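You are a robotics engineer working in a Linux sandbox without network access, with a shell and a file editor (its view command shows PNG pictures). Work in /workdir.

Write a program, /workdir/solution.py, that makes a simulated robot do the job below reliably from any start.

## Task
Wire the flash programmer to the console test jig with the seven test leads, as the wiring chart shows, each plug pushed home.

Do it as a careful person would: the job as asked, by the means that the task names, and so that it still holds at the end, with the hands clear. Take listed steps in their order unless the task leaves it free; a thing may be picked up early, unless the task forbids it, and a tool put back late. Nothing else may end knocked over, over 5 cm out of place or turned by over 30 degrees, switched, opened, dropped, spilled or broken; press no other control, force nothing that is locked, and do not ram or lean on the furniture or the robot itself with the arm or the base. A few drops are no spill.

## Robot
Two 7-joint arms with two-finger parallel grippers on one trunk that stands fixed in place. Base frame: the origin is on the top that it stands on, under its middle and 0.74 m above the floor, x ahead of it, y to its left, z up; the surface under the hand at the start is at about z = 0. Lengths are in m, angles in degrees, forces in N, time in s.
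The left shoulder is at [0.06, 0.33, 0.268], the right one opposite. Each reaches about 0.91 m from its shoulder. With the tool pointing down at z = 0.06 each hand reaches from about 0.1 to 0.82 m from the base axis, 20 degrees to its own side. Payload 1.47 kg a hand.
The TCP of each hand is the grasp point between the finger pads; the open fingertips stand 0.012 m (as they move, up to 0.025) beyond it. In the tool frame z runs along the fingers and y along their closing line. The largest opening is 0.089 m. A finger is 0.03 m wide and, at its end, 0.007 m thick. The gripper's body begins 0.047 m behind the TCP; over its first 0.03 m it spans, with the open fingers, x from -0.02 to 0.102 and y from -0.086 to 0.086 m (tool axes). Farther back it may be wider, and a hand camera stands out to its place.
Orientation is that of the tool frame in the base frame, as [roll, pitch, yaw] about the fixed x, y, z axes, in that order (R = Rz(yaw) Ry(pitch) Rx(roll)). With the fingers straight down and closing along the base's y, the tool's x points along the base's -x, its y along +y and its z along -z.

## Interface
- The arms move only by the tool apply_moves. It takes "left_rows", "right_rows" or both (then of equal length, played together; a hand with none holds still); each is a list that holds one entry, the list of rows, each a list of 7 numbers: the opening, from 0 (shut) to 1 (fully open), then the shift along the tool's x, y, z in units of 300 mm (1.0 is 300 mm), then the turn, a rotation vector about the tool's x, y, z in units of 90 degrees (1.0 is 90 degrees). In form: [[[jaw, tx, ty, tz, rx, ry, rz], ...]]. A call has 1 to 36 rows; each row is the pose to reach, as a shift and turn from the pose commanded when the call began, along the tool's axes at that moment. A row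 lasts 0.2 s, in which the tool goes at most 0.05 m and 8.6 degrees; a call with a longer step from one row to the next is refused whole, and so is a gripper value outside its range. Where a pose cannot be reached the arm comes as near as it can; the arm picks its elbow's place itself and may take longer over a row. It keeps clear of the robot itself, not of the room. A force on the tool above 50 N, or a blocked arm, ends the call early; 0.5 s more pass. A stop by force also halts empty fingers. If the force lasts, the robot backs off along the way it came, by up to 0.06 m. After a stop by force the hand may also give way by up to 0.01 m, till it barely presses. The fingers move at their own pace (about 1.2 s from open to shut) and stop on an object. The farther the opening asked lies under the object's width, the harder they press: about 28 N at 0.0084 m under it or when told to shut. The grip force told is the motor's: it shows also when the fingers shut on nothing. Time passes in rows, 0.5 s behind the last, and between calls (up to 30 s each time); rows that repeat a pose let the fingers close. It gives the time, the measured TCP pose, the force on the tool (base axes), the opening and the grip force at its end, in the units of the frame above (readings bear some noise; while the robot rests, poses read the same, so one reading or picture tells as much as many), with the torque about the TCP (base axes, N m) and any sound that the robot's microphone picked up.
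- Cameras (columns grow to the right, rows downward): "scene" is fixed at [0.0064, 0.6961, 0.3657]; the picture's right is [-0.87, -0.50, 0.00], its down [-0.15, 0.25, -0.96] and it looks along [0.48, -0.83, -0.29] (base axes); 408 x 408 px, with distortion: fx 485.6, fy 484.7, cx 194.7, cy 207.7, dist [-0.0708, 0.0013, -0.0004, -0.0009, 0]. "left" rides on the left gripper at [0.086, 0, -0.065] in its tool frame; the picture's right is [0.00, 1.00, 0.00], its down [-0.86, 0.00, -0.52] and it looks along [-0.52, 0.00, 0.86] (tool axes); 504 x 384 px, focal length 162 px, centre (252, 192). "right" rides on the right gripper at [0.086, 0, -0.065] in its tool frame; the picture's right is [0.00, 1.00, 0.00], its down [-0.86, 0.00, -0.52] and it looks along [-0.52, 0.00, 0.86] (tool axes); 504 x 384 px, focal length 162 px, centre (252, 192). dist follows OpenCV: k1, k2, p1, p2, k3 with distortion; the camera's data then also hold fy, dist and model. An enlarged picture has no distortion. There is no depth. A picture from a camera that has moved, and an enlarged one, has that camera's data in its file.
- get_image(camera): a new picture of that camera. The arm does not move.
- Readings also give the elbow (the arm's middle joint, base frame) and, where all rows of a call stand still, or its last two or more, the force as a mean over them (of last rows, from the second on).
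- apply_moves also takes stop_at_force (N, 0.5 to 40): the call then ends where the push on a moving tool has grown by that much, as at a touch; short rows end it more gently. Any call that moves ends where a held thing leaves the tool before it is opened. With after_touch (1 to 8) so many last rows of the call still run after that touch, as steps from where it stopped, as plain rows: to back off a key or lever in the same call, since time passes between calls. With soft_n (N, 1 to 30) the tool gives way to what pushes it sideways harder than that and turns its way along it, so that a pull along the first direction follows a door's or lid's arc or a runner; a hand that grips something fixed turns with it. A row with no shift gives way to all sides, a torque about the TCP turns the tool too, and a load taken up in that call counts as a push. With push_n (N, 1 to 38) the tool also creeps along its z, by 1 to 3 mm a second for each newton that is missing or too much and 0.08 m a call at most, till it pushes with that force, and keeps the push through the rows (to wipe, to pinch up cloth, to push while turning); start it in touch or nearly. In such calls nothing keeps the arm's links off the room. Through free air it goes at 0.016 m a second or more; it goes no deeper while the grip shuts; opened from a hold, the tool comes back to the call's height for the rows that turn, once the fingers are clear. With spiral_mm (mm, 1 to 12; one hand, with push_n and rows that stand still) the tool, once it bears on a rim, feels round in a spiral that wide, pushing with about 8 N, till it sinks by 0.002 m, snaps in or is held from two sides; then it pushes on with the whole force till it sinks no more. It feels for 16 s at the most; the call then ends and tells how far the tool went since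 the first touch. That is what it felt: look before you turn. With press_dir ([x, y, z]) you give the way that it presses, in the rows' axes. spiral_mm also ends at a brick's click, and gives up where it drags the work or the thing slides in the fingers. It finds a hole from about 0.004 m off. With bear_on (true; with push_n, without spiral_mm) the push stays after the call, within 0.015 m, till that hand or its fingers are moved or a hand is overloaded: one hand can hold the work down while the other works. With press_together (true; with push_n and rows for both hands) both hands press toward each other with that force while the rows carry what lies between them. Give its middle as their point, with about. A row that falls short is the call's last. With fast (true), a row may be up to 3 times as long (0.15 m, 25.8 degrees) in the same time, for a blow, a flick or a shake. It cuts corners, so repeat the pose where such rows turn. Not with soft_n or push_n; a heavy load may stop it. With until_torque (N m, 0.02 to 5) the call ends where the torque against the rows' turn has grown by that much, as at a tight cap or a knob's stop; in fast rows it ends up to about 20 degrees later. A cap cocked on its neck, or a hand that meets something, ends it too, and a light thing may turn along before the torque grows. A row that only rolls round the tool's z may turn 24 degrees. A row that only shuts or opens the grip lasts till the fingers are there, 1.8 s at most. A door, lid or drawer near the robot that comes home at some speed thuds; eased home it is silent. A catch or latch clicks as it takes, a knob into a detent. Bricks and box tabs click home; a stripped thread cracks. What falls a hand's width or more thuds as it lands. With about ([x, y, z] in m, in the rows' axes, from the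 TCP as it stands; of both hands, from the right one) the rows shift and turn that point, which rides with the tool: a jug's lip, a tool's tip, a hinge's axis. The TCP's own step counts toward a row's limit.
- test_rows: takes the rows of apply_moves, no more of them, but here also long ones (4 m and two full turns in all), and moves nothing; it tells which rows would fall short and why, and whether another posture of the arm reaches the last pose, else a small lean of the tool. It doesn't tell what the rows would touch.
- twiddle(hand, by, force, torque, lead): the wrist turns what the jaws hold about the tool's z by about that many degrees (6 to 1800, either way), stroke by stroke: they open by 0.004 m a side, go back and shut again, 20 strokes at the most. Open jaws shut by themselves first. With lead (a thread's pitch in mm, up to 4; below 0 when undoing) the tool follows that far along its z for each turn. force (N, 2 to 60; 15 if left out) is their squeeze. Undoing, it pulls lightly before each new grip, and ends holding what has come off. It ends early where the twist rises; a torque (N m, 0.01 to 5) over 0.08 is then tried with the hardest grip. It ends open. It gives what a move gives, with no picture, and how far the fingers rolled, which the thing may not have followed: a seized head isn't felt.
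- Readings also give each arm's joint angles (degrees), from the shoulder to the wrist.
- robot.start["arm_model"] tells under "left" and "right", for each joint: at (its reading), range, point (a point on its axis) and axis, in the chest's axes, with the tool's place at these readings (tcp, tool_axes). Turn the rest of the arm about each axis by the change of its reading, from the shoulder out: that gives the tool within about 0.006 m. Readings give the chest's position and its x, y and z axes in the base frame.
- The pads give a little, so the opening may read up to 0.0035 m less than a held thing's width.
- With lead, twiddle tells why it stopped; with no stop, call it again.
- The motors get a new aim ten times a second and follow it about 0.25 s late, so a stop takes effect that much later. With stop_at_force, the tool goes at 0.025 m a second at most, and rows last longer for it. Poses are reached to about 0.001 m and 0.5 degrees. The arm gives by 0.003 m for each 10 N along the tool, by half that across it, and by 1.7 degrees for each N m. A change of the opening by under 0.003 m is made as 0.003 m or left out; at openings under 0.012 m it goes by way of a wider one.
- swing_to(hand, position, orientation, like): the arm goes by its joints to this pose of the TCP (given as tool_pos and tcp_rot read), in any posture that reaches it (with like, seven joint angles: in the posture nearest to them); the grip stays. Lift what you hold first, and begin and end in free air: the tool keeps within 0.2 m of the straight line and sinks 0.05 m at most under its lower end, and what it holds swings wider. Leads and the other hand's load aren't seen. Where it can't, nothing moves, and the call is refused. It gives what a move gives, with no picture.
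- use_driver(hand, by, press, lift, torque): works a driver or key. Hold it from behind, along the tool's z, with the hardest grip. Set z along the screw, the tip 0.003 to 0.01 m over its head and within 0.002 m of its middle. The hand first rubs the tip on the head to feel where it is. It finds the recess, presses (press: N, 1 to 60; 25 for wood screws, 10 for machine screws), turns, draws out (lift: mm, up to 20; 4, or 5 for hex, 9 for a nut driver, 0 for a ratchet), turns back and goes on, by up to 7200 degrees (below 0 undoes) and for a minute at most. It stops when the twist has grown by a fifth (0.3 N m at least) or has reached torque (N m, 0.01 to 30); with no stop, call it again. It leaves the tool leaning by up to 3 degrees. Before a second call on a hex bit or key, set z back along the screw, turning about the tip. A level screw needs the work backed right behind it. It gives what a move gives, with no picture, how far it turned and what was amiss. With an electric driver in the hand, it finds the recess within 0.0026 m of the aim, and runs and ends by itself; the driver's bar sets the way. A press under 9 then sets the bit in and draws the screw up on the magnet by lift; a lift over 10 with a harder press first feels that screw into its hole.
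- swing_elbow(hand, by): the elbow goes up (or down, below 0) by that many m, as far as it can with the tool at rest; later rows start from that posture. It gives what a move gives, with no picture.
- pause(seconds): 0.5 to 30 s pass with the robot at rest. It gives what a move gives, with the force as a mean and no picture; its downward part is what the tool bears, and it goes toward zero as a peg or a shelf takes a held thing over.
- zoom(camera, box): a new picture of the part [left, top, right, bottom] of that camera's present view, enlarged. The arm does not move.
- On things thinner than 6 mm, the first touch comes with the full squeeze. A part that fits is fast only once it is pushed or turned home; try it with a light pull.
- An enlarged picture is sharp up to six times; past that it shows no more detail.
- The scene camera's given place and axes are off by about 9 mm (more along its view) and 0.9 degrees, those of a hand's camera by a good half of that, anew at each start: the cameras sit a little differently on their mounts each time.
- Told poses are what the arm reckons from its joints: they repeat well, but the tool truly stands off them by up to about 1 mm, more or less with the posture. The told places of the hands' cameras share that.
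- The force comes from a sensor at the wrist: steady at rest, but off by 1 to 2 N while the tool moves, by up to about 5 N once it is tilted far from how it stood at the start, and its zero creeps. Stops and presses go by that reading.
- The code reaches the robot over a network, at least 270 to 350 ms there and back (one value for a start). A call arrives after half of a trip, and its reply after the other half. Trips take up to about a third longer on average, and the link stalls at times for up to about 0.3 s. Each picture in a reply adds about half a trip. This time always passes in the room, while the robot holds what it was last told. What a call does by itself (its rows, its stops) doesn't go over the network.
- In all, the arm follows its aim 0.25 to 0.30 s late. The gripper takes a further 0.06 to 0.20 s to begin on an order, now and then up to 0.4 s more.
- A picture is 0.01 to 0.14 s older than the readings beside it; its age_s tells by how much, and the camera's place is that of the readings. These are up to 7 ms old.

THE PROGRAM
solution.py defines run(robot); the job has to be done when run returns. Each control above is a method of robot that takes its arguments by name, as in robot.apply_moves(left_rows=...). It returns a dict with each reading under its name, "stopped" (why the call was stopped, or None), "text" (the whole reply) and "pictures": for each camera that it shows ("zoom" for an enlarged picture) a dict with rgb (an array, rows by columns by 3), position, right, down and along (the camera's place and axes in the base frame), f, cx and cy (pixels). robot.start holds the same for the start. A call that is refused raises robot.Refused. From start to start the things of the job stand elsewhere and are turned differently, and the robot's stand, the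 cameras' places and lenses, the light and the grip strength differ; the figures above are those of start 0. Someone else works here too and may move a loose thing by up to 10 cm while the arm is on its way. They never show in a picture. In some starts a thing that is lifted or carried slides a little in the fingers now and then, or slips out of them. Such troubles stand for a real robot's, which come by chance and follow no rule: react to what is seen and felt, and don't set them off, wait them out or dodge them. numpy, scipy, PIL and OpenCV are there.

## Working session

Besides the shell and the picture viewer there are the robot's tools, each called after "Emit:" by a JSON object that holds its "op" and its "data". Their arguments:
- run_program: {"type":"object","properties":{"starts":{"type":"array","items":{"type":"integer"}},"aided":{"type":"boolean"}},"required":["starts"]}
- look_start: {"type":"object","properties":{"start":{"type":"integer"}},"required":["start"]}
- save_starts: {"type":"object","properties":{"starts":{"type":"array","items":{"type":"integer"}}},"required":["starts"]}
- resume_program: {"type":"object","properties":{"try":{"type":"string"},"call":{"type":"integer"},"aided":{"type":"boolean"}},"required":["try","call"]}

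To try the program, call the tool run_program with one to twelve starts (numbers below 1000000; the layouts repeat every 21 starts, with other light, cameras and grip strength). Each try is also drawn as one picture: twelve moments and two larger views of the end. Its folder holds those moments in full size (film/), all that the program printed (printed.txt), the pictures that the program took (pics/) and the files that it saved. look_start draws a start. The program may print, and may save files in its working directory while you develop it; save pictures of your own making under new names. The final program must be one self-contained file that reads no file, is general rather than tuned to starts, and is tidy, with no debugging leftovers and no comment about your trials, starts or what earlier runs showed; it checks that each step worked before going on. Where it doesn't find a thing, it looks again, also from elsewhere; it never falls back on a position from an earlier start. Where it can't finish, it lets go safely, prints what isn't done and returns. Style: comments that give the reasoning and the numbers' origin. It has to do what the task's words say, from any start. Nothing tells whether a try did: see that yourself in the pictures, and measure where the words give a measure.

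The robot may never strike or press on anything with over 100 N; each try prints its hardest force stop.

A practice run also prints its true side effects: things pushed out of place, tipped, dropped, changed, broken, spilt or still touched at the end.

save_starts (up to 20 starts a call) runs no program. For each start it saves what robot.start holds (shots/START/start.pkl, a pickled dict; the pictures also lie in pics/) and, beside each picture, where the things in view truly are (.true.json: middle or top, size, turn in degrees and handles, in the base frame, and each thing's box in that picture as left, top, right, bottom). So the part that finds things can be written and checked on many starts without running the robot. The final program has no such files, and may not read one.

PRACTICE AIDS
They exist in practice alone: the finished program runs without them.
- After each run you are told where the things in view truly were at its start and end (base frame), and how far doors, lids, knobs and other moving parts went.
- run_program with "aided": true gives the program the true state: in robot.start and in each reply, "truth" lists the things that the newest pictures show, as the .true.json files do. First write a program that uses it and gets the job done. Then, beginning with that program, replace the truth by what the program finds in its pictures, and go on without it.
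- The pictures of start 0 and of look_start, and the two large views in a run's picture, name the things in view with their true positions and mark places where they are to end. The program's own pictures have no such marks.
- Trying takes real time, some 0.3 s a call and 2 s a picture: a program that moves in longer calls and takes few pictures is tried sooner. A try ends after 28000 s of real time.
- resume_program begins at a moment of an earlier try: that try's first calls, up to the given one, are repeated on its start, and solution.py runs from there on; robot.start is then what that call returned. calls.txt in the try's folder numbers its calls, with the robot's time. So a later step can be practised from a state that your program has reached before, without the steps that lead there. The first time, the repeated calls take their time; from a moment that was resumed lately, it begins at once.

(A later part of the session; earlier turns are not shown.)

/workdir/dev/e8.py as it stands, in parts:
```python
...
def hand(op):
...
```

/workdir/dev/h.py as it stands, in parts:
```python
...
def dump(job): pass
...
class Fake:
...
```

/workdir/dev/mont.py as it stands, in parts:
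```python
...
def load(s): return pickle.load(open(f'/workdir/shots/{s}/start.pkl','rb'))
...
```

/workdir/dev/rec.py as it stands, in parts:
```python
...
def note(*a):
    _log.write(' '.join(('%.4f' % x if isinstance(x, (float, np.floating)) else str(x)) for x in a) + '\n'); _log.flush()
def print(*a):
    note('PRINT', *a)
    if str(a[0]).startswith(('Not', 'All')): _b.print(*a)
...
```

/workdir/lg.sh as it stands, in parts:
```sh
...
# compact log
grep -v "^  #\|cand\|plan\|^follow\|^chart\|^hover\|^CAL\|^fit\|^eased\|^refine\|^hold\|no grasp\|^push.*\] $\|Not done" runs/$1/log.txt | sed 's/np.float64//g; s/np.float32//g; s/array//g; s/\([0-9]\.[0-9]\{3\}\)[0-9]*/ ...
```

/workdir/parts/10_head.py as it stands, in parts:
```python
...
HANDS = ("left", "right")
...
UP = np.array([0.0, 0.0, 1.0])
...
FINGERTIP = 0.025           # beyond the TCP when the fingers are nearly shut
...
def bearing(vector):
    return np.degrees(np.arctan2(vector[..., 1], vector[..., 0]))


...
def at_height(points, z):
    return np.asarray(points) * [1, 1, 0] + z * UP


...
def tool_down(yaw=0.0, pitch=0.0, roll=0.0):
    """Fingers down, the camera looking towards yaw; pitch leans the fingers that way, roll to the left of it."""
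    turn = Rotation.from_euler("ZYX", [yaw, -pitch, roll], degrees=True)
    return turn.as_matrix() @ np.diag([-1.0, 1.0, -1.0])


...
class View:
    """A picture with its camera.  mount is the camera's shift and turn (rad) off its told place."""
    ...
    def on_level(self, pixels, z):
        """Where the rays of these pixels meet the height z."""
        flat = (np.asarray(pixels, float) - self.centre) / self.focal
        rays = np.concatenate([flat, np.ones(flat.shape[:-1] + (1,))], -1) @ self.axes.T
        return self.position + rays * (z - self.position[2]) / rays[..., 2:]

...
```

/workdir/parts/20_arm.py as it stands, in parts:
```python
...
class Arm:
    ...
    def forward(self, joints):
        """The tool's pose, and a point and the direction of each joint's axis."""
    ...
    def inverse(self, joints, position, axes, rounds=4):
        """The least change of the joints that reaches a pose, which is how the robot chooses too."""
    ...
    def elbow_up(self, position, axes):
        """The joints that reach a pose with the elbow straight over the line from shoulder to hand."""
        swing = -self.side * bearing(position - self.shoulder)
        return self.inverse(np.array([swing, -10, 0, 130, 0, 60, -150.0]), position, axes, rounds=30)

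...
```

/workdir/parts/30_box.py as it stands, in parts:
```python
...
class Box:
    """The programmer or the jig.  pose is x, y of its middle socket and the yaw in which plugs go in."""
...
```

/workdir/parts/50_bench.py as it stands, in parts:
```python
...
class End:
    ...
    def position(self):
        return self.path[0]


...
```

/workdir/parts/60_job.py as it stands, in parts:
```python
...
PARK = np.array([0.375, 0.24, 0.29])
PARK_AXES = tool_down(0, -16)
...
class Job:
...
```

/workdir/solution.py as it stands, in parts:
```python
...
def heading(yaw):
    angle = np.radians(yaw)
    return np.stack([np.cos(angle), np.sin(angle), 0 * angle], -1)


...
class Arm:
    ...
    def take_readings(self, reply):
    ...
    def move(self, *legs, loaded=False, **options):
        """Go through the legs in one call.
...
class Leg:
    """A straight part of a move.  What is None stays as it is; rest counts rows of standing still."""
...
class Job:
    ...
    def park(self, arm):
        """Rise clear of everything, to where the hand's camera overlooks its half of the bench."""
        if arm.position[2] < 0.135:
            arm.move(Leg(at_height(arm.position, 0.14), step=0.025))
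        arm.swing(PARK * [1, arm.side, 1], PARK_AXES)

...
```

View /workdir/runs/015_start0/film.png

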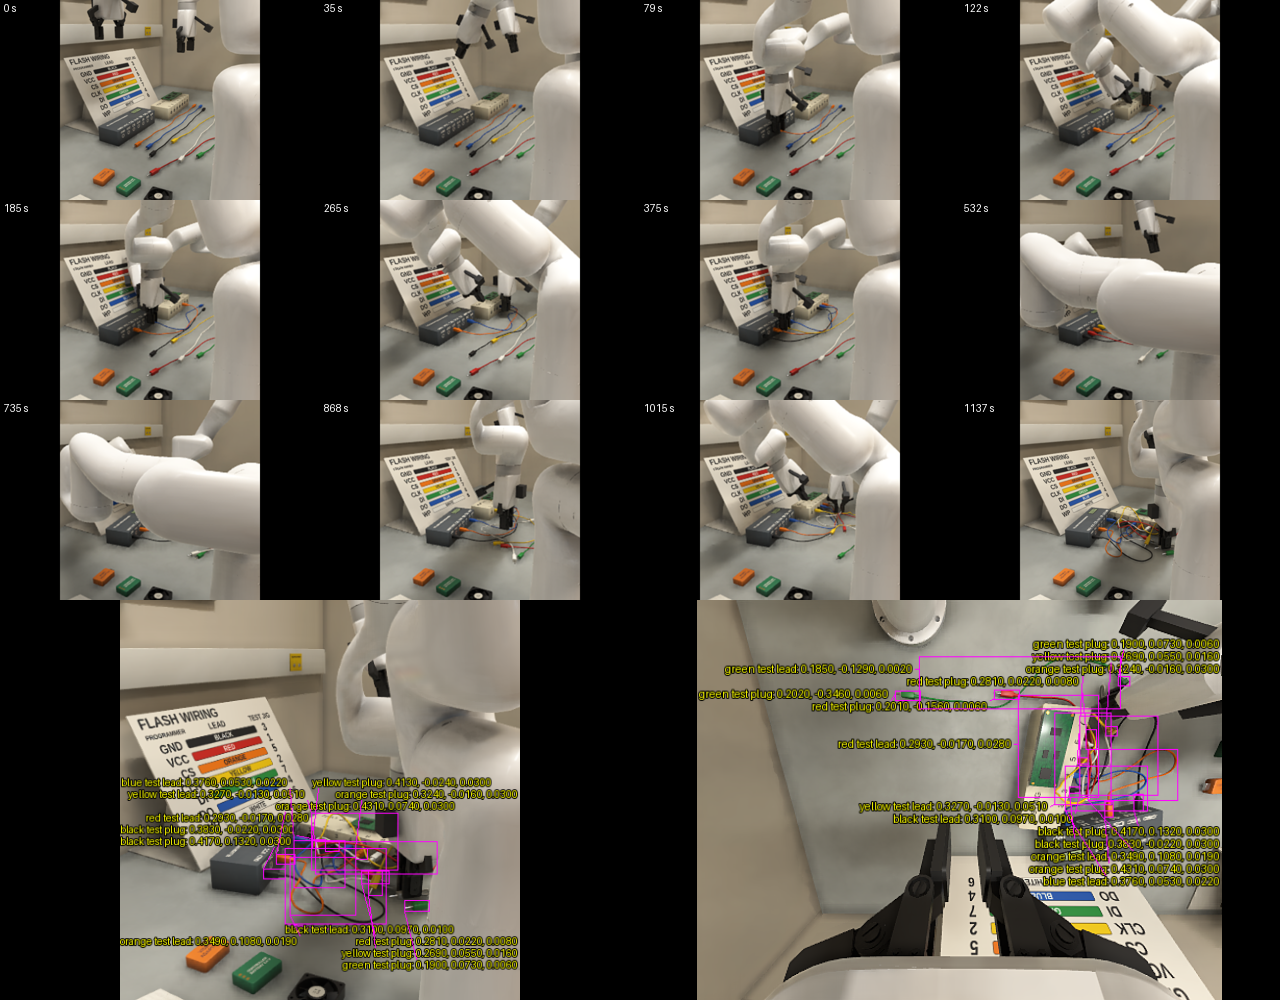

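View /workdir/view/a.png

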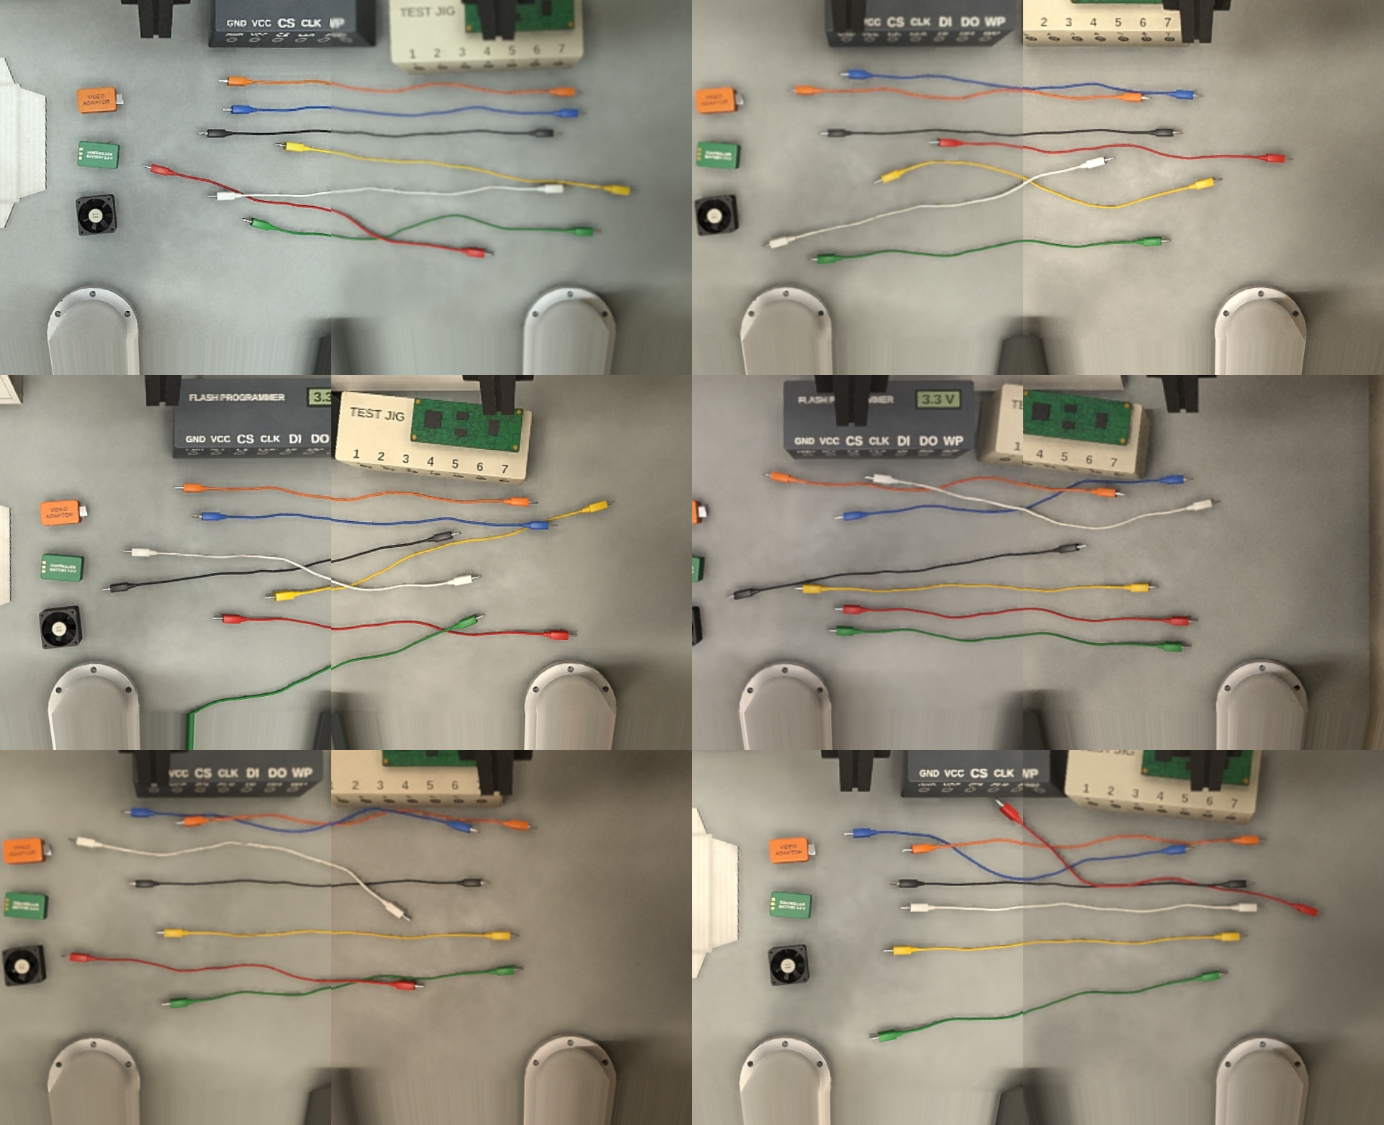

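```bash
cd /workdir && python - <<'E'
import pickle, numpy as np
np.set_printoptions(precision=4,suppress=True,linewidth=200)
s=pickle.load(open('shots/0/start.pkl','rb'))
for h in ('left','right'):
    m=s['arm_model'][h]
    for k,v in m.items(): print(h,k,np.array(v).tolist())
print(s.keys())
E
ls shots/0 shots; python -c "
import json,glob
f=sorted(glob.glob('/workdir/shots/0/pics/*true.json'))[0]; print(open(f).read()[:1500])"
```

```text
left at [48.74, 13.33, -25.63, 82.94, 5.75, 84.99, -156.76]
left range [[-175.0, 175.0], [-116.0, 118.0], [-175.0, 175.0], [-3.0, 181.0], [-175.0, 175.0], [-95.0, 178.0], [-175.0, 175.0]]
left point [[0.06, 0.33, 0.0], [0.06, 0.33, 0.0], [0.1045, 0.2792, 0.2851], [0.152, 0.2596, 0.2742], [0.4687, 0.1153, 0.3214], [0.4687, 0.1153, 0.3214], [0.5386, 0.0853, 0.2244]]
left axis [[0.0, 0.0, -1.0], [0.7517, 0.6595, 0.0], [-0.152, 0.1733, -0.9731], [0.4002, 0.911, 0.0997], [-0.9156, 0.3927, 0.0867], [0.3942, 0.919, 0.0], [-0.0006, 0.0003, 1.0]]
left slides [False, False, False, False, False, False, False]
left tcp [0.5387, 0.0853, 0.0746]
left tool_axes [[-1.0, -0.0004, -0.0006], [-0.0004, 1.0, -0.0003], [0.0006, -0.0003, -1.0]]
right at [76.92, -37.47, -46.89, 129.39, -26.98, 79.39, -138.05]
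right range [[-175.0, 175.0], [-116.0, 118.0], [-175.0, 175.0], [-3.0, 181.0], [-175.0, 175.0], [-95.0, 178.0], [-175.0, 175.0]]
right point [[0.06, -0.33, 0.0], [0.06, -0.33, 0.0], [0.0197, -0.5036, 0.2326], [0.0634, -0.4845, 0.2544], [0.3468, -0.2772, 0.2599], [0.3468, -0.2772, 0.2599], [0.4036, -0.2265, 0.1631]]
right axis [[0.0, 0.0, 1.0], [-0.9741, 0.2263, 0.0], [-0.1376, -0.5926, 0.7937], [-0.5346, 0.719, 0.4441], [0.7317, 0.6567, -0.1823], [-0.6682, 0.7439, -0.0022], [0.0028, -0.0005, -1.0]]
right slides [False, False, False, False, False, False, False]
right tcp [0.4041, -0.2266, 0.0133]
right tool_axes [[-1.0, 0.0003, -0.0028], [0.0003, 1.0, -0.0005], [0.0028, -0.0005, -1.0]]
dict_keys(['stopped', 'text', 'time', 'left_tool_pos', 'left_tcp_rot', 'left_wrist_force', 'left_ft_torque', 'left_grip_width', 'left_gripper_force', 'left_joint angles', 'left_elbow', 'right_tool_pos', 'right_tcp_rot', 'right_wrist_force', 'right_ft_torque', 'right_grip_width', 'right_gripper_force', 'right_joint angles', 'right_elbow', 'chest position', 'chest axes', 'pictures', 'arm_model'])
shots:
0
1
10
11
12
13
14
15
16
17
18
19
2
20
21
22
23
3
4
42
43
5
6
63
7
8
9

shots/0:
pics
start.pkl
{"time_s": 0.0, "things": [{"name": "black test lead", "centre": [0.336, -0.068, 0.002], "corners": [[0.335, 0.14, 0.006], [0.335, -0.276, 0.006], [0.335, -0.276, 0.006], [0.335, 0.14, 0.006]], "top_z": 0.006, "box": [53, 15, 284, 25]}, {"name": "black test plug", "centre": [0.335, 0.162, 0.006], "size": [0.011, 0.011, 0.048], "yaw": 96.0, "tilt": 90, "foot_top_z": [0.0, 0.011], "box": [283, 15, 310, 25]}, {"name": "black test plug", "centre": [0.335, -0.298, 0.006], "size": [0.011, 0.011, 0.048], "yaw": 73.0, "tilt": 90, "foot_top_z": [0.0, 0.011], "box": [27, 13, 56, 24]}, {"name": "red test lead",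 "centre": [0.223, 0.019, 0.003], "corners": [[0.172, -0.181, 0.006], [0.172, -0.181, 0.006], [0.28, 0.219, 0.006], [0.28, 0.219, 0.006]], "top_z": 0.006}, {"name": "red test plug", "centre": [0.285, 0.241, 0.006], "size": [0.011, 0.011, 0.048], "yaw": 34.0, "tilt": 90, "foot_top_z": [0.0, 0.011]}, {"name": "orange test lead", "centre": [0.4, -0.096, 0.002], "corners": [[0.393, -0.304, 0.006], [0.393, -0.304, 0.006], [0.407, 0.112, 0.006], [0.407, 0.112, 0.006]], "top_z": 0.006, "box": [57, 58, 266, 72]}, {"name": "orange test plug", "centre": [0.407, 0.134, 0.006], "size": [0.011, 0.011, 0.048], "yaw": 85.0, "tilt": 90, "foot_top_z": [0.0, 0.011], "box": [266, 66, 289, 74]}, {"name": "orange test plug", "centre": [0.392, -0.326, 0.006], "size": [0.011, 0.011, 0.048], "yaw": 99.0, "tilt": 90, "foot_top_z": [0.0, 0.011], "box": [33, 55, 59, 63]}, {"name": "yellow test lead", "centr
```

```bash
cd /workdir && cat > dev/e13.py <<'E'
from dev.h import *
from dev.e8 import hand
from scipy.spatial import cKDTree
import itertools, json
# true layouts
lay=[]
for s in range(21):
    th=[t for f in glob.glob(f'/workdir/shots/{s}/pics/*true.json') for t in json.load(open(f))['things']]
    d={}
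    for t in th:
        if 'lead' not in t['name'] and 'plug' not in t['name']: d[t['name']]=t
    if s==0: print({k:{a:b for a,b in v.items() if a!='box'} for k,v in d.items() if 'prog' in k or 'jig' in k or 'chart' in k})
    g=lambda n:[(v.get('centre') or v.get('top'),v.get('yaw')) for k,v in d.items() if n in k]
    print(s,g('programmer')[:1],g('jig')[:1],g('chart')[:1])
E
python -m dev.e13
```

```text
{}
0 [] [] []
1 [] [] []
2 [] [] []
3 [] [] []
4 [] [] []
5 [] [] []
6 [] [] []
7 [] [] []
8 [] [] []
9 [] [] []
10 [] [] []
11 [] [] []
12 [] [] []
13 [] [] []
14 [] [] []
15 [] [] []
16 [] [] []
17 [] [] []
18 [] [] []
19 [] [] []
20 [] [] []
```

```bash
cd /workdir && grep -H "^CAL" runs/*/log.txt | sed 's/runs\/[0-9]*_start//; s/\/log.txt:CAL//' | awk '{k=$1" "$2; if(!(k in s)){s[k]=1; print}}' | cut -d']' -f1 | sort -n | paste - - | sed 's/  */ /g'
```

```text
0 left [0.4549 0.055 0.2363	0 right [ 0.4212 -0.2197 2.2952
1 left [0.4556 0.1548 0.1726	1 right [ 0.4561 -0.1141 -0.2505
2 left [0.4544 0.0554 0.1122	2 right [ 0.4436 -0.1984 0.9134
3 left 7 [0.4054 0.1031 0.4293	3 right 7 [ 0.3825 -0.146 -5.6384
4 left [0.4551 0.0547 0.1106	4 right [ 0.4437 -0.2065 -2.1445
5 left [ 0.4044 0.1042 -0.5037	5 right [ 0.4049 -0.1642 0.3551
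6 left 6 [ 0.3976 0.1557 -0.4008	6 right 7 [ 0.3783 -0.1173 -2.6453
7 left 7 [ 0.4518 0.1523 -0.0254	7 right 7 [ 0.4295 -0.1145 4.5409
8 left 7 [ 0.405 0.2042 -0.4 	8 right 7 [ 0.3903 -0.0434 -7.021 
9 left 7 [0.4606 0.1573 0.3095	9 right 7 [ 0.4374 -0.1167 -0.0665
10 left 6 [ 0.4459 0.0562 -0.4344	10 right 7 [ 0.444 -0.2004 -1.6125
12 left 6 [0.4626 0.053 0.2695	12 right 7 [ 0.431 -0.2008 -5.9283
14 left 6 [ 0.3992 0.0538 -0.1437	14 right 7 [ 0.3686 -0.2017 0.7839
16 left 7 [ 0.4563 0.1541 -0.1022	16 right 7 [ 0.4561 -0.1151 -0.0779
19 left 7 [ 0.4639 0.149 -0.2061	19 right 7 [ 0.4398 -0.0923 -5.1444
20 left 7 [ 0.4052 0.1012 -0.7565	20 right 7 [ 0.3816 -0.1647 8.6513
```

View /workdir/runs/015_start0/film/05_265s.png

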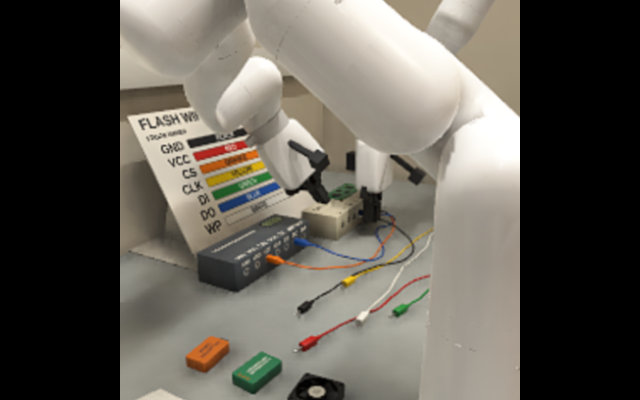

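```bash
cd /workdir && cat > dev/e13.py <<'E'
from dev.h import *
from dev.e8 import hand
from scipy.spatial import cKDTree
from multiprocessing import Pool
j=Job(Fake)
for a in j.arms.values(): a.limits=a.limits*1.3
pl=np.vstack(hand(0.019))@tool_down(0).T+[-0.018,0,0.051]; T=cKDTree(pl)
F,B=hand(0)
def ev(ax,xh,dy):
    f,b=F@ax.T,B@ax.T; tip=FINGERTIP*ax[:,2]; o=np.array([xh,-dy,0.055+tip[2]-f[:,2].min()])-tip
    f,b=f+o,b+o
    return T.query(np.vstack([f,b])[::3])[0].min(), b[:,2].min()-0.055, ((0.10+0.577*b[:,2]-b[:,0])*0.866).min()
def path(arm,q,p0,a0,p1,a1,n=7):
    turn=Rotation.from_matrix(a1@a0.T).as_rotvec(); out=[]
    for t in np.linspace(0,1,n): q=arm.inverse(q,p0+t*(p1-p0),Rotation.from_rotvec(t*turn).as_matrix()@a0); out.append(q)
    return np.array(out)
def orient(side,boxyaw,th,ph,yaw): return Rotation.from_euler('ZXY',[boxyaw,-side*th,ph],degrees=True).as_matrix()@tool_down(-side*yaw)
CASES=(('right',(0.455,0.055,0)),('right',(0.405,0.205,0)),('right',(0.405,0.055,0)),('left',(0.39,-0.043,-7)),('left',(0.42,-0.22,8)))
def joints(th,ph,yaw,xh=0.05,by=0.1):
    out=[]
    for h,pose in CASES:
        arm=j.arms[h]; pp=PARK*[1,arm.side,1]; q0=arm.elbow_up(pp,PARK_AXES); box=Box('x',pose); inb=-arm.side*box.rightward
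        ax=orient(arm.side,box.yaw,th,ph,yaw)
        spot=at_height(box.pose,0.067)+by*inb+xh*box.inward-FINGERTIP*ax[:,2]
        Q=path(arm,q0,pp,PARK_AXES,spot+0.04*inb+0.04*UP,ax); out.append((Q[:,6].min(),arm.forward(Q[-1])[2][3,1],Q[-1]))
    return out
def one(c):
    th,ph,yaw=c; ax=orient(-1,0,th,ph,yaw); J=joints(*c)
    return c,min(x[0] for x in J),[max((min(ev(ax,xh,dy)),xh) for xh in (0.025,0.04,0.055,0.065)) for dy in (0.008,0.04,0.07,0.1)],[round(x[1],3) for x in J]
if __name__=='__main__':
    R=Pool().map(one,[(th,ph,yaw) for th in (10,20,25,30,35,40,45,50) for ph in (-10,0,10,20) for yaw in (-90,-75,-60,-45,-30,-20,-10,0,10)])
    pickle.dump(R,open('/tmp/R.pkl','wb'))
    for k in range(4):
        print('dy',k)
        for r in sorted([r for r in R if r[1]>-166],key=lambda r:-r[2][k][0])[:7]: print(r[0],round(r[1]),np.array(r[2][k]),r[3])
E
nproc; time python -m dev.e13
```

```text
2
dy 0
dy 1
dy 2
dy 3
real	0m25.865s
user	0m50.058s
sys	0m0.093s
```

```bash
cd /workdir && cat > dev/e14.py <<'E'
from dev.e13 import *
R=pickle.load(open('/tmp/R.pkl','rb'))
print(max(r[1] for r in R))
for k in range(4):
    print('dy',k)
    for r in sorted([r for r in R if r[1]>-167.5],key=lambda r:-r[2][k][0])[:7]: print(r[0],round(r[1]),np.array(r[2][k]),r[3],[round(x[2][6]) for x in joints(*r[0])])
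E
python -m dev.e14 | sed 's/np.float64//g'
```

```text
-166.5255161912315
dy 0
(50, 10, -90) -167 [0.0227 0.065 ] [(-0.302), (-0.267), (-0.307), (0.305), (0.267)] [-126, -119, -128, -129, -119]
(45, 20, -90) -167 [0.0219 0.055 ] [(-0.295), (-0.258), (-0.3), (0.297), (0.261)] [-116, -107, -119, -121, -106]
(45, 10, -90) -167 [0.0213 0.065 ] [(-0.3), (-0.265), (-0.306), (0.304), (0.266)] [-120, -111, -122, -124, -110]
(50, 20, -90) -167 [0.0197 0.055 ] [(-0.298), (-0.261), (-0.302), (0.299), (0.263)] [-121, -114, -124, -125, -113]
(40, 20, -90) -167 [0.0196 0.055 ] [(-0.292), (-0.255), (-0.298), (0.295), (0.258)] [-111, -101, -113, -116, -98]
(25, 20, -75) -167 [0.0193 0.065 ] [(-0.282), (-0.244), (-0.29), (0.287), (0.247)] [-110, -95, -110, -114, -90]
(30, 20, -75) -167 [0.0192 0.065 ] [(-0.286), (-0.249), (-0.293), (0.29), (0.252)] [-115, -102, -116, -120, -97]
dy 1
(50, 10, -90) -167 [0.0313 0.055 ] [(-0.302), (-0.267), (-0.307), (0.305), (0.267)] [-126, -119, -128, -129, -119]
(50, 0, -90) -167 [0.0281 0.065 ] [(-0.305), (-0.27), (-0.311), (0.31), (0.268)] [-131, -126, -134, -135, -128]
(30, 10, -90) -167 [0.0276 0.065 ] [(-0.293), (-0.258), (-0.302), (0.299), (0.259)] [-102, -87, -103, -107, -81]
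(35, 10, -90) -167 [0.0267 0.065 ] [(-0.295), (-0.261), (-0.303), (0.301), (0.262)] [-108, -95, -109, -113, -91]
(50, 20, -90) -167 [0.0263 0.04  ] [(-0.298), (-0.261), (-0.302), (0.299), (0.263)] [-121, -114, -124, -125, -113]
(45, 10, -90) -167 [0.0261 0.055 ] [(-0.3), (-0.265), (-0.306), (0.304), (0.266)] [-120, -111, -122, -124, -110]
(25, 10, -90) -167 [0.0258 0.065 ] [(-0.29), (-0.254), (-0.3), (0.297), (0.255)] [-95, -79, -95, -101, -72]
dy 2
(45, 0, -90) -167 [0.0362 0.065 ] [(-0.303), (-0.269), (-0.311), (0.309), (0.266)] [-126, -118, -128, -130, -118]
(45, 20, -90) -167 [0.0349 0.04  ] [(-0.295), (-0.258), (-0.3), (0.297), (0.261)] [-116, -107, -119, -121, -106]
(50, 0, -90) -167 [0.0347 0.055 ] [(-0.305), (-0.27), (-0.311), (0.31), (0.268)] [-131, -126, -134, -135, -128]
(40, 10, -90) -167 [0.0339 0.055 ] [(-0.297), (-0.263), (-0.305), (0.302), (0.264)] [-114, -104, -116, -119, -100]
(50, 10, -90) -167 [0.0334 0.04  ] [(-0.302), (-0.267), (-0.307), (0.305), (0.267)] [-126, -119, -128, -129, -119]
(45, 10, -90) -167 [0.0328 0.055 ] [(-0.3), (-0.265), (-0.306), (0.304), (0.266)] [-120, -111, -122, -124, -110]
(40, 20, -90) -167 [0.0324 0.04  ] [(-0.292), (-0.255), (-0.298), (0.295), (0.258)] [-111, -101, -113, -116, -98]
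dy 3
(45, 0, -90) -167 [0.0425 0.055 ] [(-0.303), (-0.269), (-0.311), (0.309), (0.266)] [-126, -118, -128, -130, -118]
(45, 10, -90) -167 [0.0407 0.04  ] [(-0.3), (-0.265), (-0.306), (0.304), (0.266)] [-120, -111, -122, -124, -110]
(45, -10, -90) -167 [0.0407 0.065 ] [(-0.305), (-0.268), (-0.314), (0.313), (0.261)] [-134, -130, -136, -137, -135]
(45, 0, -75) -167 [0.0395 0.065 ] [(-0.303), (-0.269), (-0.31), (0.309), (0.266)] [-141, -133, -143, -145, -133]
(40, 0, -90) -167 [0.0394 0.055 ] [(-0.302), (-0.267), (-0.31), (0.308), (0.265)] [-119, -109, -121, -124, -105]
(35, 0, -90) -167 [0.0391 0.065 ] [(-0.3), (-0.266), (-0.309), (0.308), (0.264)] [-112, -98, -113, -117, -92]
(45, 20, -75) -167 [0.0389 0.025 ] [(-0.296), (-0.259), (-0.3), (0.297), (0.261)] [-131, -122, -134, -136, -121]
```

```bash
cd /workdir && cat > dev/e15.py <<'E'
from dev.h import *
import json
p=Fake.start['pictures']['scene']; v=View(p,np.zeros(6))
for px in ((10,122),(163,90),(55,268)):
    ray=v.on_level(px,0)-v.position; n=np.array([1,0,-0.577]); t=(0.555-v.position@n)/(ray@n); print(v.position+t*ray)
R=[]
for s in range(21):
    th={(t['name'],tuple(t['centre'])) for f in glob.glob(f'/workdir/shots/{s}/pics/*true.json') for t in json.load(open(f))['things'] if 'plug' in t['name']}
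    rr=sorted((round(float(np.hypot(c[0]-0.06,abs(c[1])-0.33)),3),n[:3],c[:2]) for n,c in th)
    R+=[r[0] for r in rr]; print(s,len(th),' '.join(f'{r[1]}{"L" if r[2][1]>0 else "R"}{r[0]:.2f}' for r in rr if r[0]<0.23))
print(np.histogram(R,[0,0.1,0.12,0.14,0.16,0.19,0.23,1])[0]/21)
E
python -m dev.e15
```

```text
[0.7051 0.1208 0.2602]
[ 0.7207 -0.3837  0.2871]
[0.5745 0.1704 0.0338]
0 10 yelR0.21
1 10 greL0.11 greR0.19 yelR0.22
2 10 greR0.11 redL0.14 greL0.19 yelR0.21 redR0.21
3 10 redR0.10 blaL0.17 greR0.18 redL0.22
4 10 yelR0.14 greR0.17
5 10 redR0.11 greL0.19 greR0.19 yelR0.23
6 10 greL0.15 redL0.16 redR0.17 yelL0.17
7 10 yelL0.14 greL0.14 greR0.20 redL0.21 redR0.21
8 10 greL0.13 greR0.15 redR0.16 redL0.16 blaL0.17 yelL0.17
9 10 greL0.16 redL0.17 greR0.18 yelR0.22
10 10 greR0.15 redR0.20 yelR0.21
11 10 yelL0.19 greR0.22
12 10 greR0.16 yelR0.21
13 10 greR0.11 redR0.11 yelR0.17 redL0.18
14 10 redR0.16 yelR0.16 yelL0.22 oraL0.23 blaR0.23
15 10 yelL0.16 redL0.17 yelR0.20 greR0.21 greL0.22 blaL0.22
16 10 greL0.16 redR0.22 yelR0.22
17 10 greL0.17 redL0.20 yelL0.21
18 10 redL0.12 greR0.21
19 10 greL0.13 redL0.18
20 10 yelL0.11 greR0.12 greL0.15 redR0.16 blaL0.17 yelR0.19
[0.     0.3333 0.3333 0.4286 1.0476 1.4762 6.381 ]
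```

```bash
cd /workdir && cat > dev/fl.py <<'E'
from dev.h import *
from dev.e8 import hand
from scipy.spatial import cKDTree
j=Job(Fake)
def ik(arm,p,ax,s5,q0=None,lim=158):
    b=-arm.side*bearing(p-arm.shoulder)
    q0=np.array([b,10,0,100,s5*160,-45,0.]) if q0 is None else q0
    def res(q):
        t,a,P_,_=arm.forward(q)
        return np.r_[(t-p)*300,Rotation.from_matrix(a@ax.T).as_rotvec()*60,q[2]*0.003,max(s5*q[4]-lim,0)*0.5]
    f=least_squares(res,q0,max_nfev=60); return f.x,np.abs(f.fun[:6]).max()
if __name__=='__main__':
  for h in HANDS:
    arm=j.arms[h]; S=[1,arm.side,1]
    for s5 in (1,-1):
        print(h,s5)
        for n,p,ax in (('park',(0.29,0.24,0.315),tool_down(0)),('dead',(0.2,0.33,0.026),tool_down(90*arm.side)),('dead2',(0.15,0.2,0.026),tool_down(90*arm.side)),('dead hover',(0.2,0.33,0.1),tool_down(90*arm.side)),('dead high',(0.2,0.33,0.2),tool_down(90*arm.side)),('plug',(0.44,-0.035,0.05),tool_down(0)),('plug',(0.36,0.3,0.05),tool_down(0)),
            ('cal',(0.42,0.1,0.105),tool_down(0,22)),('chart',(0.5,-0.05,0.28),tool_down(0,28)),('hold',(0.50,-0.1,0.08),tool_down(-32*arm.side,-10,-34*arm.side))):
            q,e=ik(arm,np.array(p)*S,ax,s5); P_=arm.forward(q)[2]
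            if h=='right' or n=='hold': print(' ',n,np.round(q),round(e,2),'elbow',np.round(P_[3],2),'wrist',np.round(P_[4],2))
E
python -m dev.fl; grep -h "test_rows\|fall short" -r dev/*.py runs/00[3-8]*/printed.txt | cut -c1-260 | head -12
```

```text
left 1
  hold [ 21.  92. 109.  27. 105. -87.  22.] 6.34 elbow [0.32 0.18 0.28] wrist [ 0.6  -0.02  0.3 ]
left -1
  hold [ 39.  82. -49.  26. -98. -89. -10.] 6.29 elbow [0.31 0.18 0.28] wrist [0.62 0.01 0.27]
right 1
  park [ 94. -30. -47. 120. 158. -82.  54.] 0.0 elbow [ 0.11 -0.44  0.54] wrist [ 0.33 -0.18  0.56]
  dead [ 59. -11. -48. 167. 158. -22. 122.] 0.0 elbow [ 0.08 -0.37  0.56] wrist [ 0.26 -0.29  0.27]
  dead2 [-23.  75.  96. 174.  97. -75. 241.] 0.01 elbow [ 0.34 -0.39  0.35] wrist [ 0.08 -0.16  0.27]
  dead hover [ 46. -29. -32. 164. 158. -44. 124.] 0.0 elbow [ 0.01 -0.42  0.55] wrist [ 0.26 -0.29  0.35]
  dead high [ 55. -45. -29. 154. 158. -68. 132.] 0.0 elbow [-0.02 -0.49  0.51] wrist [ 0.26 -0.28  0.45]
  plug [ 33.  55.  24.  67. 158. -62.  57.] 0.0 elbow [ 0.27 -0.17  0.39] wrist [0.48 0.1  0.3 ]
  plug [-31.  18.  44. 133. 158. -35.  30.] 0.0 elbow [ 0.19 -0.36  0.53] wrist [ 0.43 -0.26  0.3 ]
  cal [ 46.  15.   0. 121. 149. -32.  71.] 0.0 elbow [ 0.15 -0.24  0.54] wrist [ 0.35 -0.03  0.34]
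  chart [ 51.  39.  -0.  55. 157. -69.  56.] 0.0 elbow [ 0.2  -0.16  0.46] wrist [0.42 0.11 0.52]
  hold [ 21.  91. 107.  26. 107. -87.  21.] 6.36 elbow [ 0.31 -0.18  0.28] wrist [0.6  0.02 0.3 ]
right -1
  park [ 109.   45. -129.  123. -147.  -90.  -30.] 0.0 elbow [ 0.04 -0.14  0.5 ] wrist [ 0.36 -0.28  0.56]
  dead [  80.   66. -100.  178. -101.  -67.   -7.] 0.01 elbow [ 0.15 -0.08  0.4 ] wrist [ 0.19 -0.41  0.27]
  dead2 [ 141.   35. -107.  170. -119.  -39.   66.] 0.0 elbow [-0.03 -0.19  0.52] wrist [ 0.22 -0.23  0.27]
  dead hover [  63.  116. -117.  178. -116. -117.  -25.] 0.0 elbow [ 0.22 -0.11  0.16] wrist [ 0.17 -0.4   0.35]
  dead high [ -55.  -45.   29.  155. -158.  -68.   48.] 0.0 elbow [-0.02 -0.17  0.51] wrist [ 0.26 -0.38  0.45]
  plug [  55.   55.  -24.   67. -158.  -62.   30.] 0.0 elbow [ 0.23 -0.12  0.39] wrist [0.51 0.07 0.3 ]
  plug [  42.   18.  -44.  133. -158.  -35.  -18.] 0.0 elbow [ 0.18 -0.27  0.53] wrist [ 0.43 -0.32  0.3 ]
  cal [  93.   26.  -64.  120. -158.  -30.   18.] 0.0 elbow [ 0.1  -0.18  0.52] wrist [ 0.39 -0.08  0.36]
  chart [  72.   47.  -55.   55. -158.  -69.   33.] 0.0 elbow [ 0.17 -0.12  0.45] wrist [0.44 0.09 0.53]
  hold [ 39.  82. -51.  26. -95. -90. -10.] 6.29 elbow [ 0.31 -0.18  0.28] wrist [ 0.62 -0.01  0.27]
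            try: r=robot.test_rows(right_rows=rows(R,poses)); note('T',th,yaw,xh,ph,repr(r['text']))
```

```bash
cd /workdir && cat > dev/e16.py <<'E'
from dev.fl import *
arm=j.arms['right']; S=np.array([1,-1,1])
q0=arm.elbow_up(PARK*S,PARK_AXES); print(np.round(q0))
def show(q0,q1):
    T=np.array([arm.forward(q0+t*(q1-q0))[0] for t in np.linspace(0,1,21)]); d=T[-1]-T[0]
    u=np.clip((T-T[0])@d/(d@d+1e-9),0,1); E=np.array([arm.forward(q0+t*(q1-q0))[2][3] for t in np.linspace(0,1,21)])
    print('   dev',np.linalg.norm(T-T[0]-u[:,None]*d,axis=1).max().round(3),'min',T.min(0),'max',T.max(0),'elbow y',E[:,1].min().round(2),E[:,1].max().round(2))
for p,ax in (((0.38,0.24,0.15),tool_down(0)),((0.38,0.24,0.15),tool_down(-60)),((0.42,0.24,0.16),tool_down(0,15)),((0.42,0.24,0.18),tool_down(0,30)),((0.40,0.20,0.18),tool_down(10,30,-10)),((0.40,0.20,0.18),tool_down(10,30,10)),((0.45,0.22,0.22),tool_down(15,45)),((0.30,0.2,0.12),tool_down(0))):
    p=np.array(p)*S
    for s5 in (-1,1):
        q,e=ik(arm,p,ax,s5,np.array([15-25*s5,18,30*s5,133,s5*158,-35,0.])); print(p,s5,np.round(q),round(e,2)); show(q0,q)
E
python -m dev.e16
```

```text
[  17.  -16.   -3.  121.    3.   90. -166.]
[ 0.38 -0.24  0.15] -1 [  76.   19.  -71.  122. -158.  -54.   -8.] 0.0
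   dev 0.283 min [ 0.375  -0.3239  0.1452] max [ 0.6573 -0.1408  0.3066] elbow y -0.34 -0.24
[ 0.38 -0.24  0.15] 1 [-44.  19.  71. 122. 158. -54.  39.] 0.0
   dev 0.279 min [ 0.375  -0.2567  0.1445] max [ 0.6366 -0.0754  0.3105] elbow y -0.37 -0.31
[ 0.38 -0.24  0.15] -1 [  76.   19.  -71.  122. -158.  -54.   52.] 0.0
   dev 0.283 min [ 0.375  -0.3239  0.1452] max [ 0.6573 -0.1408  0.3066] elbow y -0.34 -0.24
[ 0.38 -0.24  0.15] 1 [-44.  19.  71. 122. 158. -54.  99.] 0.0
   dev 0.279 min [ 0.375  -0.2567  0.1445] max [ 0.6367 -0.0754  0.3106] elbow y -0.37 -0.31
[ 0.42 -0.24  0.16] -1 [  96.   16.  -90.  126. -158.  -41.   -7.] 0.0
   dev 0.257 min [ 0.375  -0.331   0.1587] max [ 0.6472 -0.1643  0.2909] elbow y -0.35 -0.24
[ 0.42 -0.24  0.16] 1 [-57.   8.  82. 126. 158. -41.  39.] 0.0
   dev 0.264 min [ 0.375  -0.2499  0.16  ] max [ 0.6225 -0.0731  0.322 ] elbow y -0.34 -0.31
[ 0.42 -0.24  0.18] -1 [ 104.   55. -118.  146. -105.  -56.  -57.] 0.01
   dev 0.213 min [ 0.375  -0.3683  0.1127] max [ 0.5833 -0.24    0.29  ] elbow y -0.34 -0.1
[ 0.42 -0.24  0.18] 1 [ 28. -11.  -0. 138. 150. -29.  52.] 0.0
   dev 0.242 min [ 0.375 -0.24   0.18 ] max [ 0.5676 -0.0655  0.3565] elbow y -0.34 -0.33
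[ 0.4  -0.2   0.18] -1 [ -58.  -49.   63.  142. -125.  -42.  -36.] 0.0
   dev 0.264 min [ 0.375  -0.3202  0.18  ] max [ 0.5578 -0.1425  0.4797] elbow y -0.34 -0.13
[ 0.4  -0.2   0.18] 1 [ 45.  -7.  -0. 140. 135. -37.  72.] 0.0
   dev 0.249 min [ 0.375 -0.24   0.18 ] max [ 0.5339 -0.0264  0.332 ] elbow y -0.34 -0.32
[ 0.4  -0.2   0.18] -1 [   9.  -14.   -0.  141. -155.  -25.  -23.] 0.0
   dev 0.235 min [ 0.375  -0.3403  0.18  ] max [ 0.5966 -0.1695  0.3577] elbow y -0.34 -0.33
[ 0.4  -0.2   0.18] 1 [-84.  38. 127. 148. 116. -40.  74.] 0.0
   dev 0.18 min [ 0.375 -0.24   0.136] max [ 0.493 -0.046  0.29 ] elbow y -0.48 -0.31
[ 0.45 -0.22  0.22] -1 [   6.  -20.    3.  142. -158.  -14.  -25.] 0.0
   dev 0.228 min [ 0.375  -0.3543  0.22  ] max [ 0.5895 -0.2008  0.3809] elbow y -0.34 -0.33
[ 0.45 -0.22  0.22] 1 [ 28. -20.  -0. 145. 139. -14.  50.] 0.0
   dev 0.211 min [ 0.375 -0.24   0.22 ] max [ 0.5322 -0.0629  0.3592] elbow y -0.36 -0.34
[ 0.3  -0.2   0.12] -1 [ 112.   16.  -94.  137. -158.  -46.    3.] 0.0
   dev 0.244 min [ 0.3    -0.3034  0.113 ] max [ 0.6088 -0.0939  0.29  ] elbow y -0.35 -0.24
[ 0.3  -0.2   0.12] 1 [-55.  16.  93. 137. 158. -46.  54.] 0.0
   dev 0.259 min [ 0.3    -0.24    0.1125] max [ 0.5637 -0.0448  0.29  ] elbow y -0.36 -0.31
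```

```bash
cd /workdir && cat > dev/e16.py <<'E'
from dev.fl import *
arm=j.arms['right']; S=np.array([1,-1,1])
q0=arm.elbow_up(PARK*S,PARK_AXES); print(np.round(q0))
def show(q0,q1):
    T=np.array([arm.forward(q0+t*(q1-q0))[0] for t in np.linspace(0,1,21)]); d=T[-1]-T[0]
    u=np.clip((T-T[0])@d/(d@d+1e-9),0,1); E=np.array([arm.forward(q0+t*(q1-q0))[2][3] for t in np.linspace(0,1,21)])
    print('   dev',np.linalg.norm(T-T[0]-u[:,None]*d,axis=1).max().round(3),'min',T.min(0),'max',T.max(0),'elbow y',E[:,1].min().round(2),E[:,1].max().round(2),'end',T[-1])
mid=np.array([25,-15,0,140,-85,0,-80.]); show(q0,mid)
for p in ((0.29,0.25,0.12),(0.3,0.25,0.14),(0.26,0.25,0.12)):
  for q00 in ([110,10,-90,150,-158,-35,50.],[-60,-10,80,150,-158,-35,50.]):
    q,e=ik(arm,np.array(p)*S,tool_down(-45),-1,np.array(q00),lim=165); print(np.round(q),e); show(mid,q)
E
python -m dev.e16
cat > dev/x1.py <<'E'

def run(robot):
    job = Job(robot)
    def st(n, arm): note(n, arm.hand, arm.position, np.round(arm.joints), np.round(arm.forward(arm.joints)[2][3], 2), arm.stopped)
    for arm in job.arms.values(): job.park(arm)
    for arm in job.arms.values():
        S = np.array([1, arm.side, 1])
        def swing(q):
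            q = np.array(q, float); p, a, _, _ = arm.forward(q)
            arm.take_readings(robot.swing_to(hand=arm.hand, position=p.tolist(), orientation=Rotation.from_matrix(a).as_euler('xyz', degrees=True).tolist(), like=q.tolist())); st('swing', arm)
        def go(p, yaw, roll=0):
            arm.move(Leg(np.array(p) * S, tool_down(arm.side * yaw, 0, arm.side * roll), 0.019, step=0.03, rest=2)); st(f'go {p} {yaw} {roll}', arm)
        mid = [25, -15, 0, 140, -85, 0, -80]
        swing(mid)
        swing([110, 10, -90, 150, -163, -40, 35] if arm.side > 0 else [-60, -12, 80, 150, -163, -40, 35])
        go((0.27, 0.27, 0.095), 90)
        for b in (-20, 0, 30, 60, 80):
            out = []
            for r in (0.17, 0.15, 0.135, 0.12, 0.105):
                p = arm.shoulder + r * heading(-arm.side * b)
                rows = [np.r_[0.21, (at_height(p, z) - arm.position) @ arm.axes / 0.3, 0, 0, 0].tolist() for z in (0.095, 0.026)]
                t = robot.test_rows(**{arm.hand + '_rows': [rows]})['text']
                note('T', b, r, repr(t[:200]))
        go((0.22, 0.33, 0.095), 90); go((0.22, 0.33, 0.045), 90); go((0.22, 0.33, 0.09), 90)
        go((0.15, 0.19, 0.095), 100); go((0.15, 0.19, 0.045), 100); go((0.15, 0.19, 0.09), 100)
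        go((0.42, 0.0, 0.09), 0); go((0.42, 0.0, 0.052), 0); go((0.42, 0.0, 0.09), 0)
        go((0.38, 0.3, 0.09), -8); go((0.38, 0.3, 0.052), -8); go((0.38, 0.3, 0.14), -8)
        swing(mid); job.park(arm); st('park', arm)
E
cat parts/*.py dev/x1.py dev/rec.py > solution.py
```

```text
[  17.  -16.   -3.  121.    3.   90. -166.]
   dev 0.148 min [ 0.375  -0.2761  0.2802] max [ 0.5586 -0.0477  0.3213] elbow y -0.34 -0.34 end [ 0.4864 -0.0477  0.2956]
[ 105.   40. -108.  147. -134.  -58.    8.] 0.001236798352017578
   dev 0.124 min [ 0.29   -0.25    0.0571] max [ 0.4864 -0.0477  0.2956] elbow y -0.34 -0.15 end [ 0.29 -0.25  0.12]
[ -51.  -12.   63.  142. -165.  -44.   46.] 0.002095578210318693
   dev 0.054 min [ 0.29 -0.25  0.12] max [ 0.4864 -0.0464  0.2956] elbow y -0.34 -0.27 end [ 0.29 -0.25  0.12]
[ 106.   37. -110.  143. -138.  -59.   12.] 0.001321594045864778
   dev 0.125 min [ 0.3    -0.25    0.0738] max [ 0.4864 -0.0477  0.2956] elbow y -0.34 -0.16 end [ 0.3  -0.25  0.14]
[ -51.  -13.   62.  139. -165.  -48.   45.] 0.0018746129135842277
   dev 0.053 min [ 0.3  -0.25  0.14] max [ 0.4864 -0.0453  0.2956] elbow y -0.34 -0.27 end [ 0.3  -0.25  0.14]
[  98.   74. -113.  157. -117.  -84.  -16.] 0.0007362668115934445
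   dev 0.159 min [ 0.26   -0.2612  0.0029] max [ 0.4864 -0.0477  0.2956] elbow y -0.34 -0.05 end [ 0.26 -0.25  0.12]
[ -30.  -15.   45.  148. -165.  -44.   47.] 0.001339533687976753
   dev 0.057 min [ 0.26 -0.25  0.12] max [ 0.4864 -0.0458  0.2956] elbow y -0.34 -0.28 end [ 0.26 -0.25  0.12]
```

```bash
cd /workdir && sed -i 's/mid = \[25, -15, 0, 140, -85, 0, -80\]/mid = [0, -15, 12, 140, -85, 0, -70]/; s/swing(\[110.*/swing([-45, -14, 58, 142, -163, -45, 40])/' dev/x1.py && cat parts/*.py dev/x1.py dev/rec.py > solution.py
```

```text
(no output)
```

Emit:
{"op": "run_program", "data": {"starts": [1]}}

```text
start 1: the program ran to its end; ended at 110 s after 86 calls; force stops 0; side effects: none; picture: runs/016_start1/film.png
truly, at the start (base frame, m): black test lead middle [0.335, 0.032, 0.002]; black test plug middle [0.335, 0.262, 0.006], turned 96.0 degrees; black test plug middle [0.335, -0.198, 0.006], turned 73.0 degrees; red test lead middle [0.31, -0.122, 0.002]; red test plug middle [0.321, 0.108, 0.006], turned 81.0 degrees; red test plug middle [0.3, -0.352, 0.006], turned 95.0 degrees; orange test lead middle [0.389, 0.075, 0.002]; orange test plug middle [0.395, 0.305, 0.006], turned 89.0 degrees; orange test plug middle [0.384, -0.154, 0.006], turned 98.0 degrees; yellow test lead middle [0.263, -0.033, 0.002]; yellow test plug middle [0.274, 0.188, 0.006], turned 67.0 degrees; yellow test plug middle [0.265, -0.254, 0.006], turned 90.0 degrees; green test lead middle [0.172, 0.048, 0.002]; green test plug middle [0.161, 0.277, 0.006], turned 111.0 degrees; green test plug middle [0.184, -0.182, 0.006], turned 97.0 degrees; blue test lead middle [0.403, 0.004, 0.002]
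truly, at the end (base frame, m): black test lead middle [0.335, 0.032, 0.002]; black test plug middle [0.335, 0.262, 0.006], turned 96.0 degrees; black test plug middle [0.335, -0.198, 0.006], turned 73.0 degrees; red test lead middle [0.31, -0.122, 0.002]; red test plug middle [0.321, 0.108, 0.006], turned 81.0 degrees; red test plug middle [0.3, -0.352, 0.006], turned 95.0 degrees; orange test lead middle [0.389, 0.075, 0.002]; orange test plug middle [0.395, 0.305, 0.006], turned 89.0 degrees; orange test plug middle [0.384, -0.154, 0.006], turned 98.0 degrees; yellow test lead middle [0.263, -0.033, 0.002]; yellow test plug middle [0.274, 0.188, 0.006], turned 67.0 degrees; yellow test plug middle [0.265, -0.254, 0.006], turned 90.0 degrees; green test lead middle [0.172, 0.048, 0.002]; green test plug middle [0.161, 0.277, 0.006], turned 111.0 degrees; green test plug middle [0.184, -0.182, 0.006], turned 97.0 degrees; blue test lead middle [0.403, 0.004, 0.002]
```

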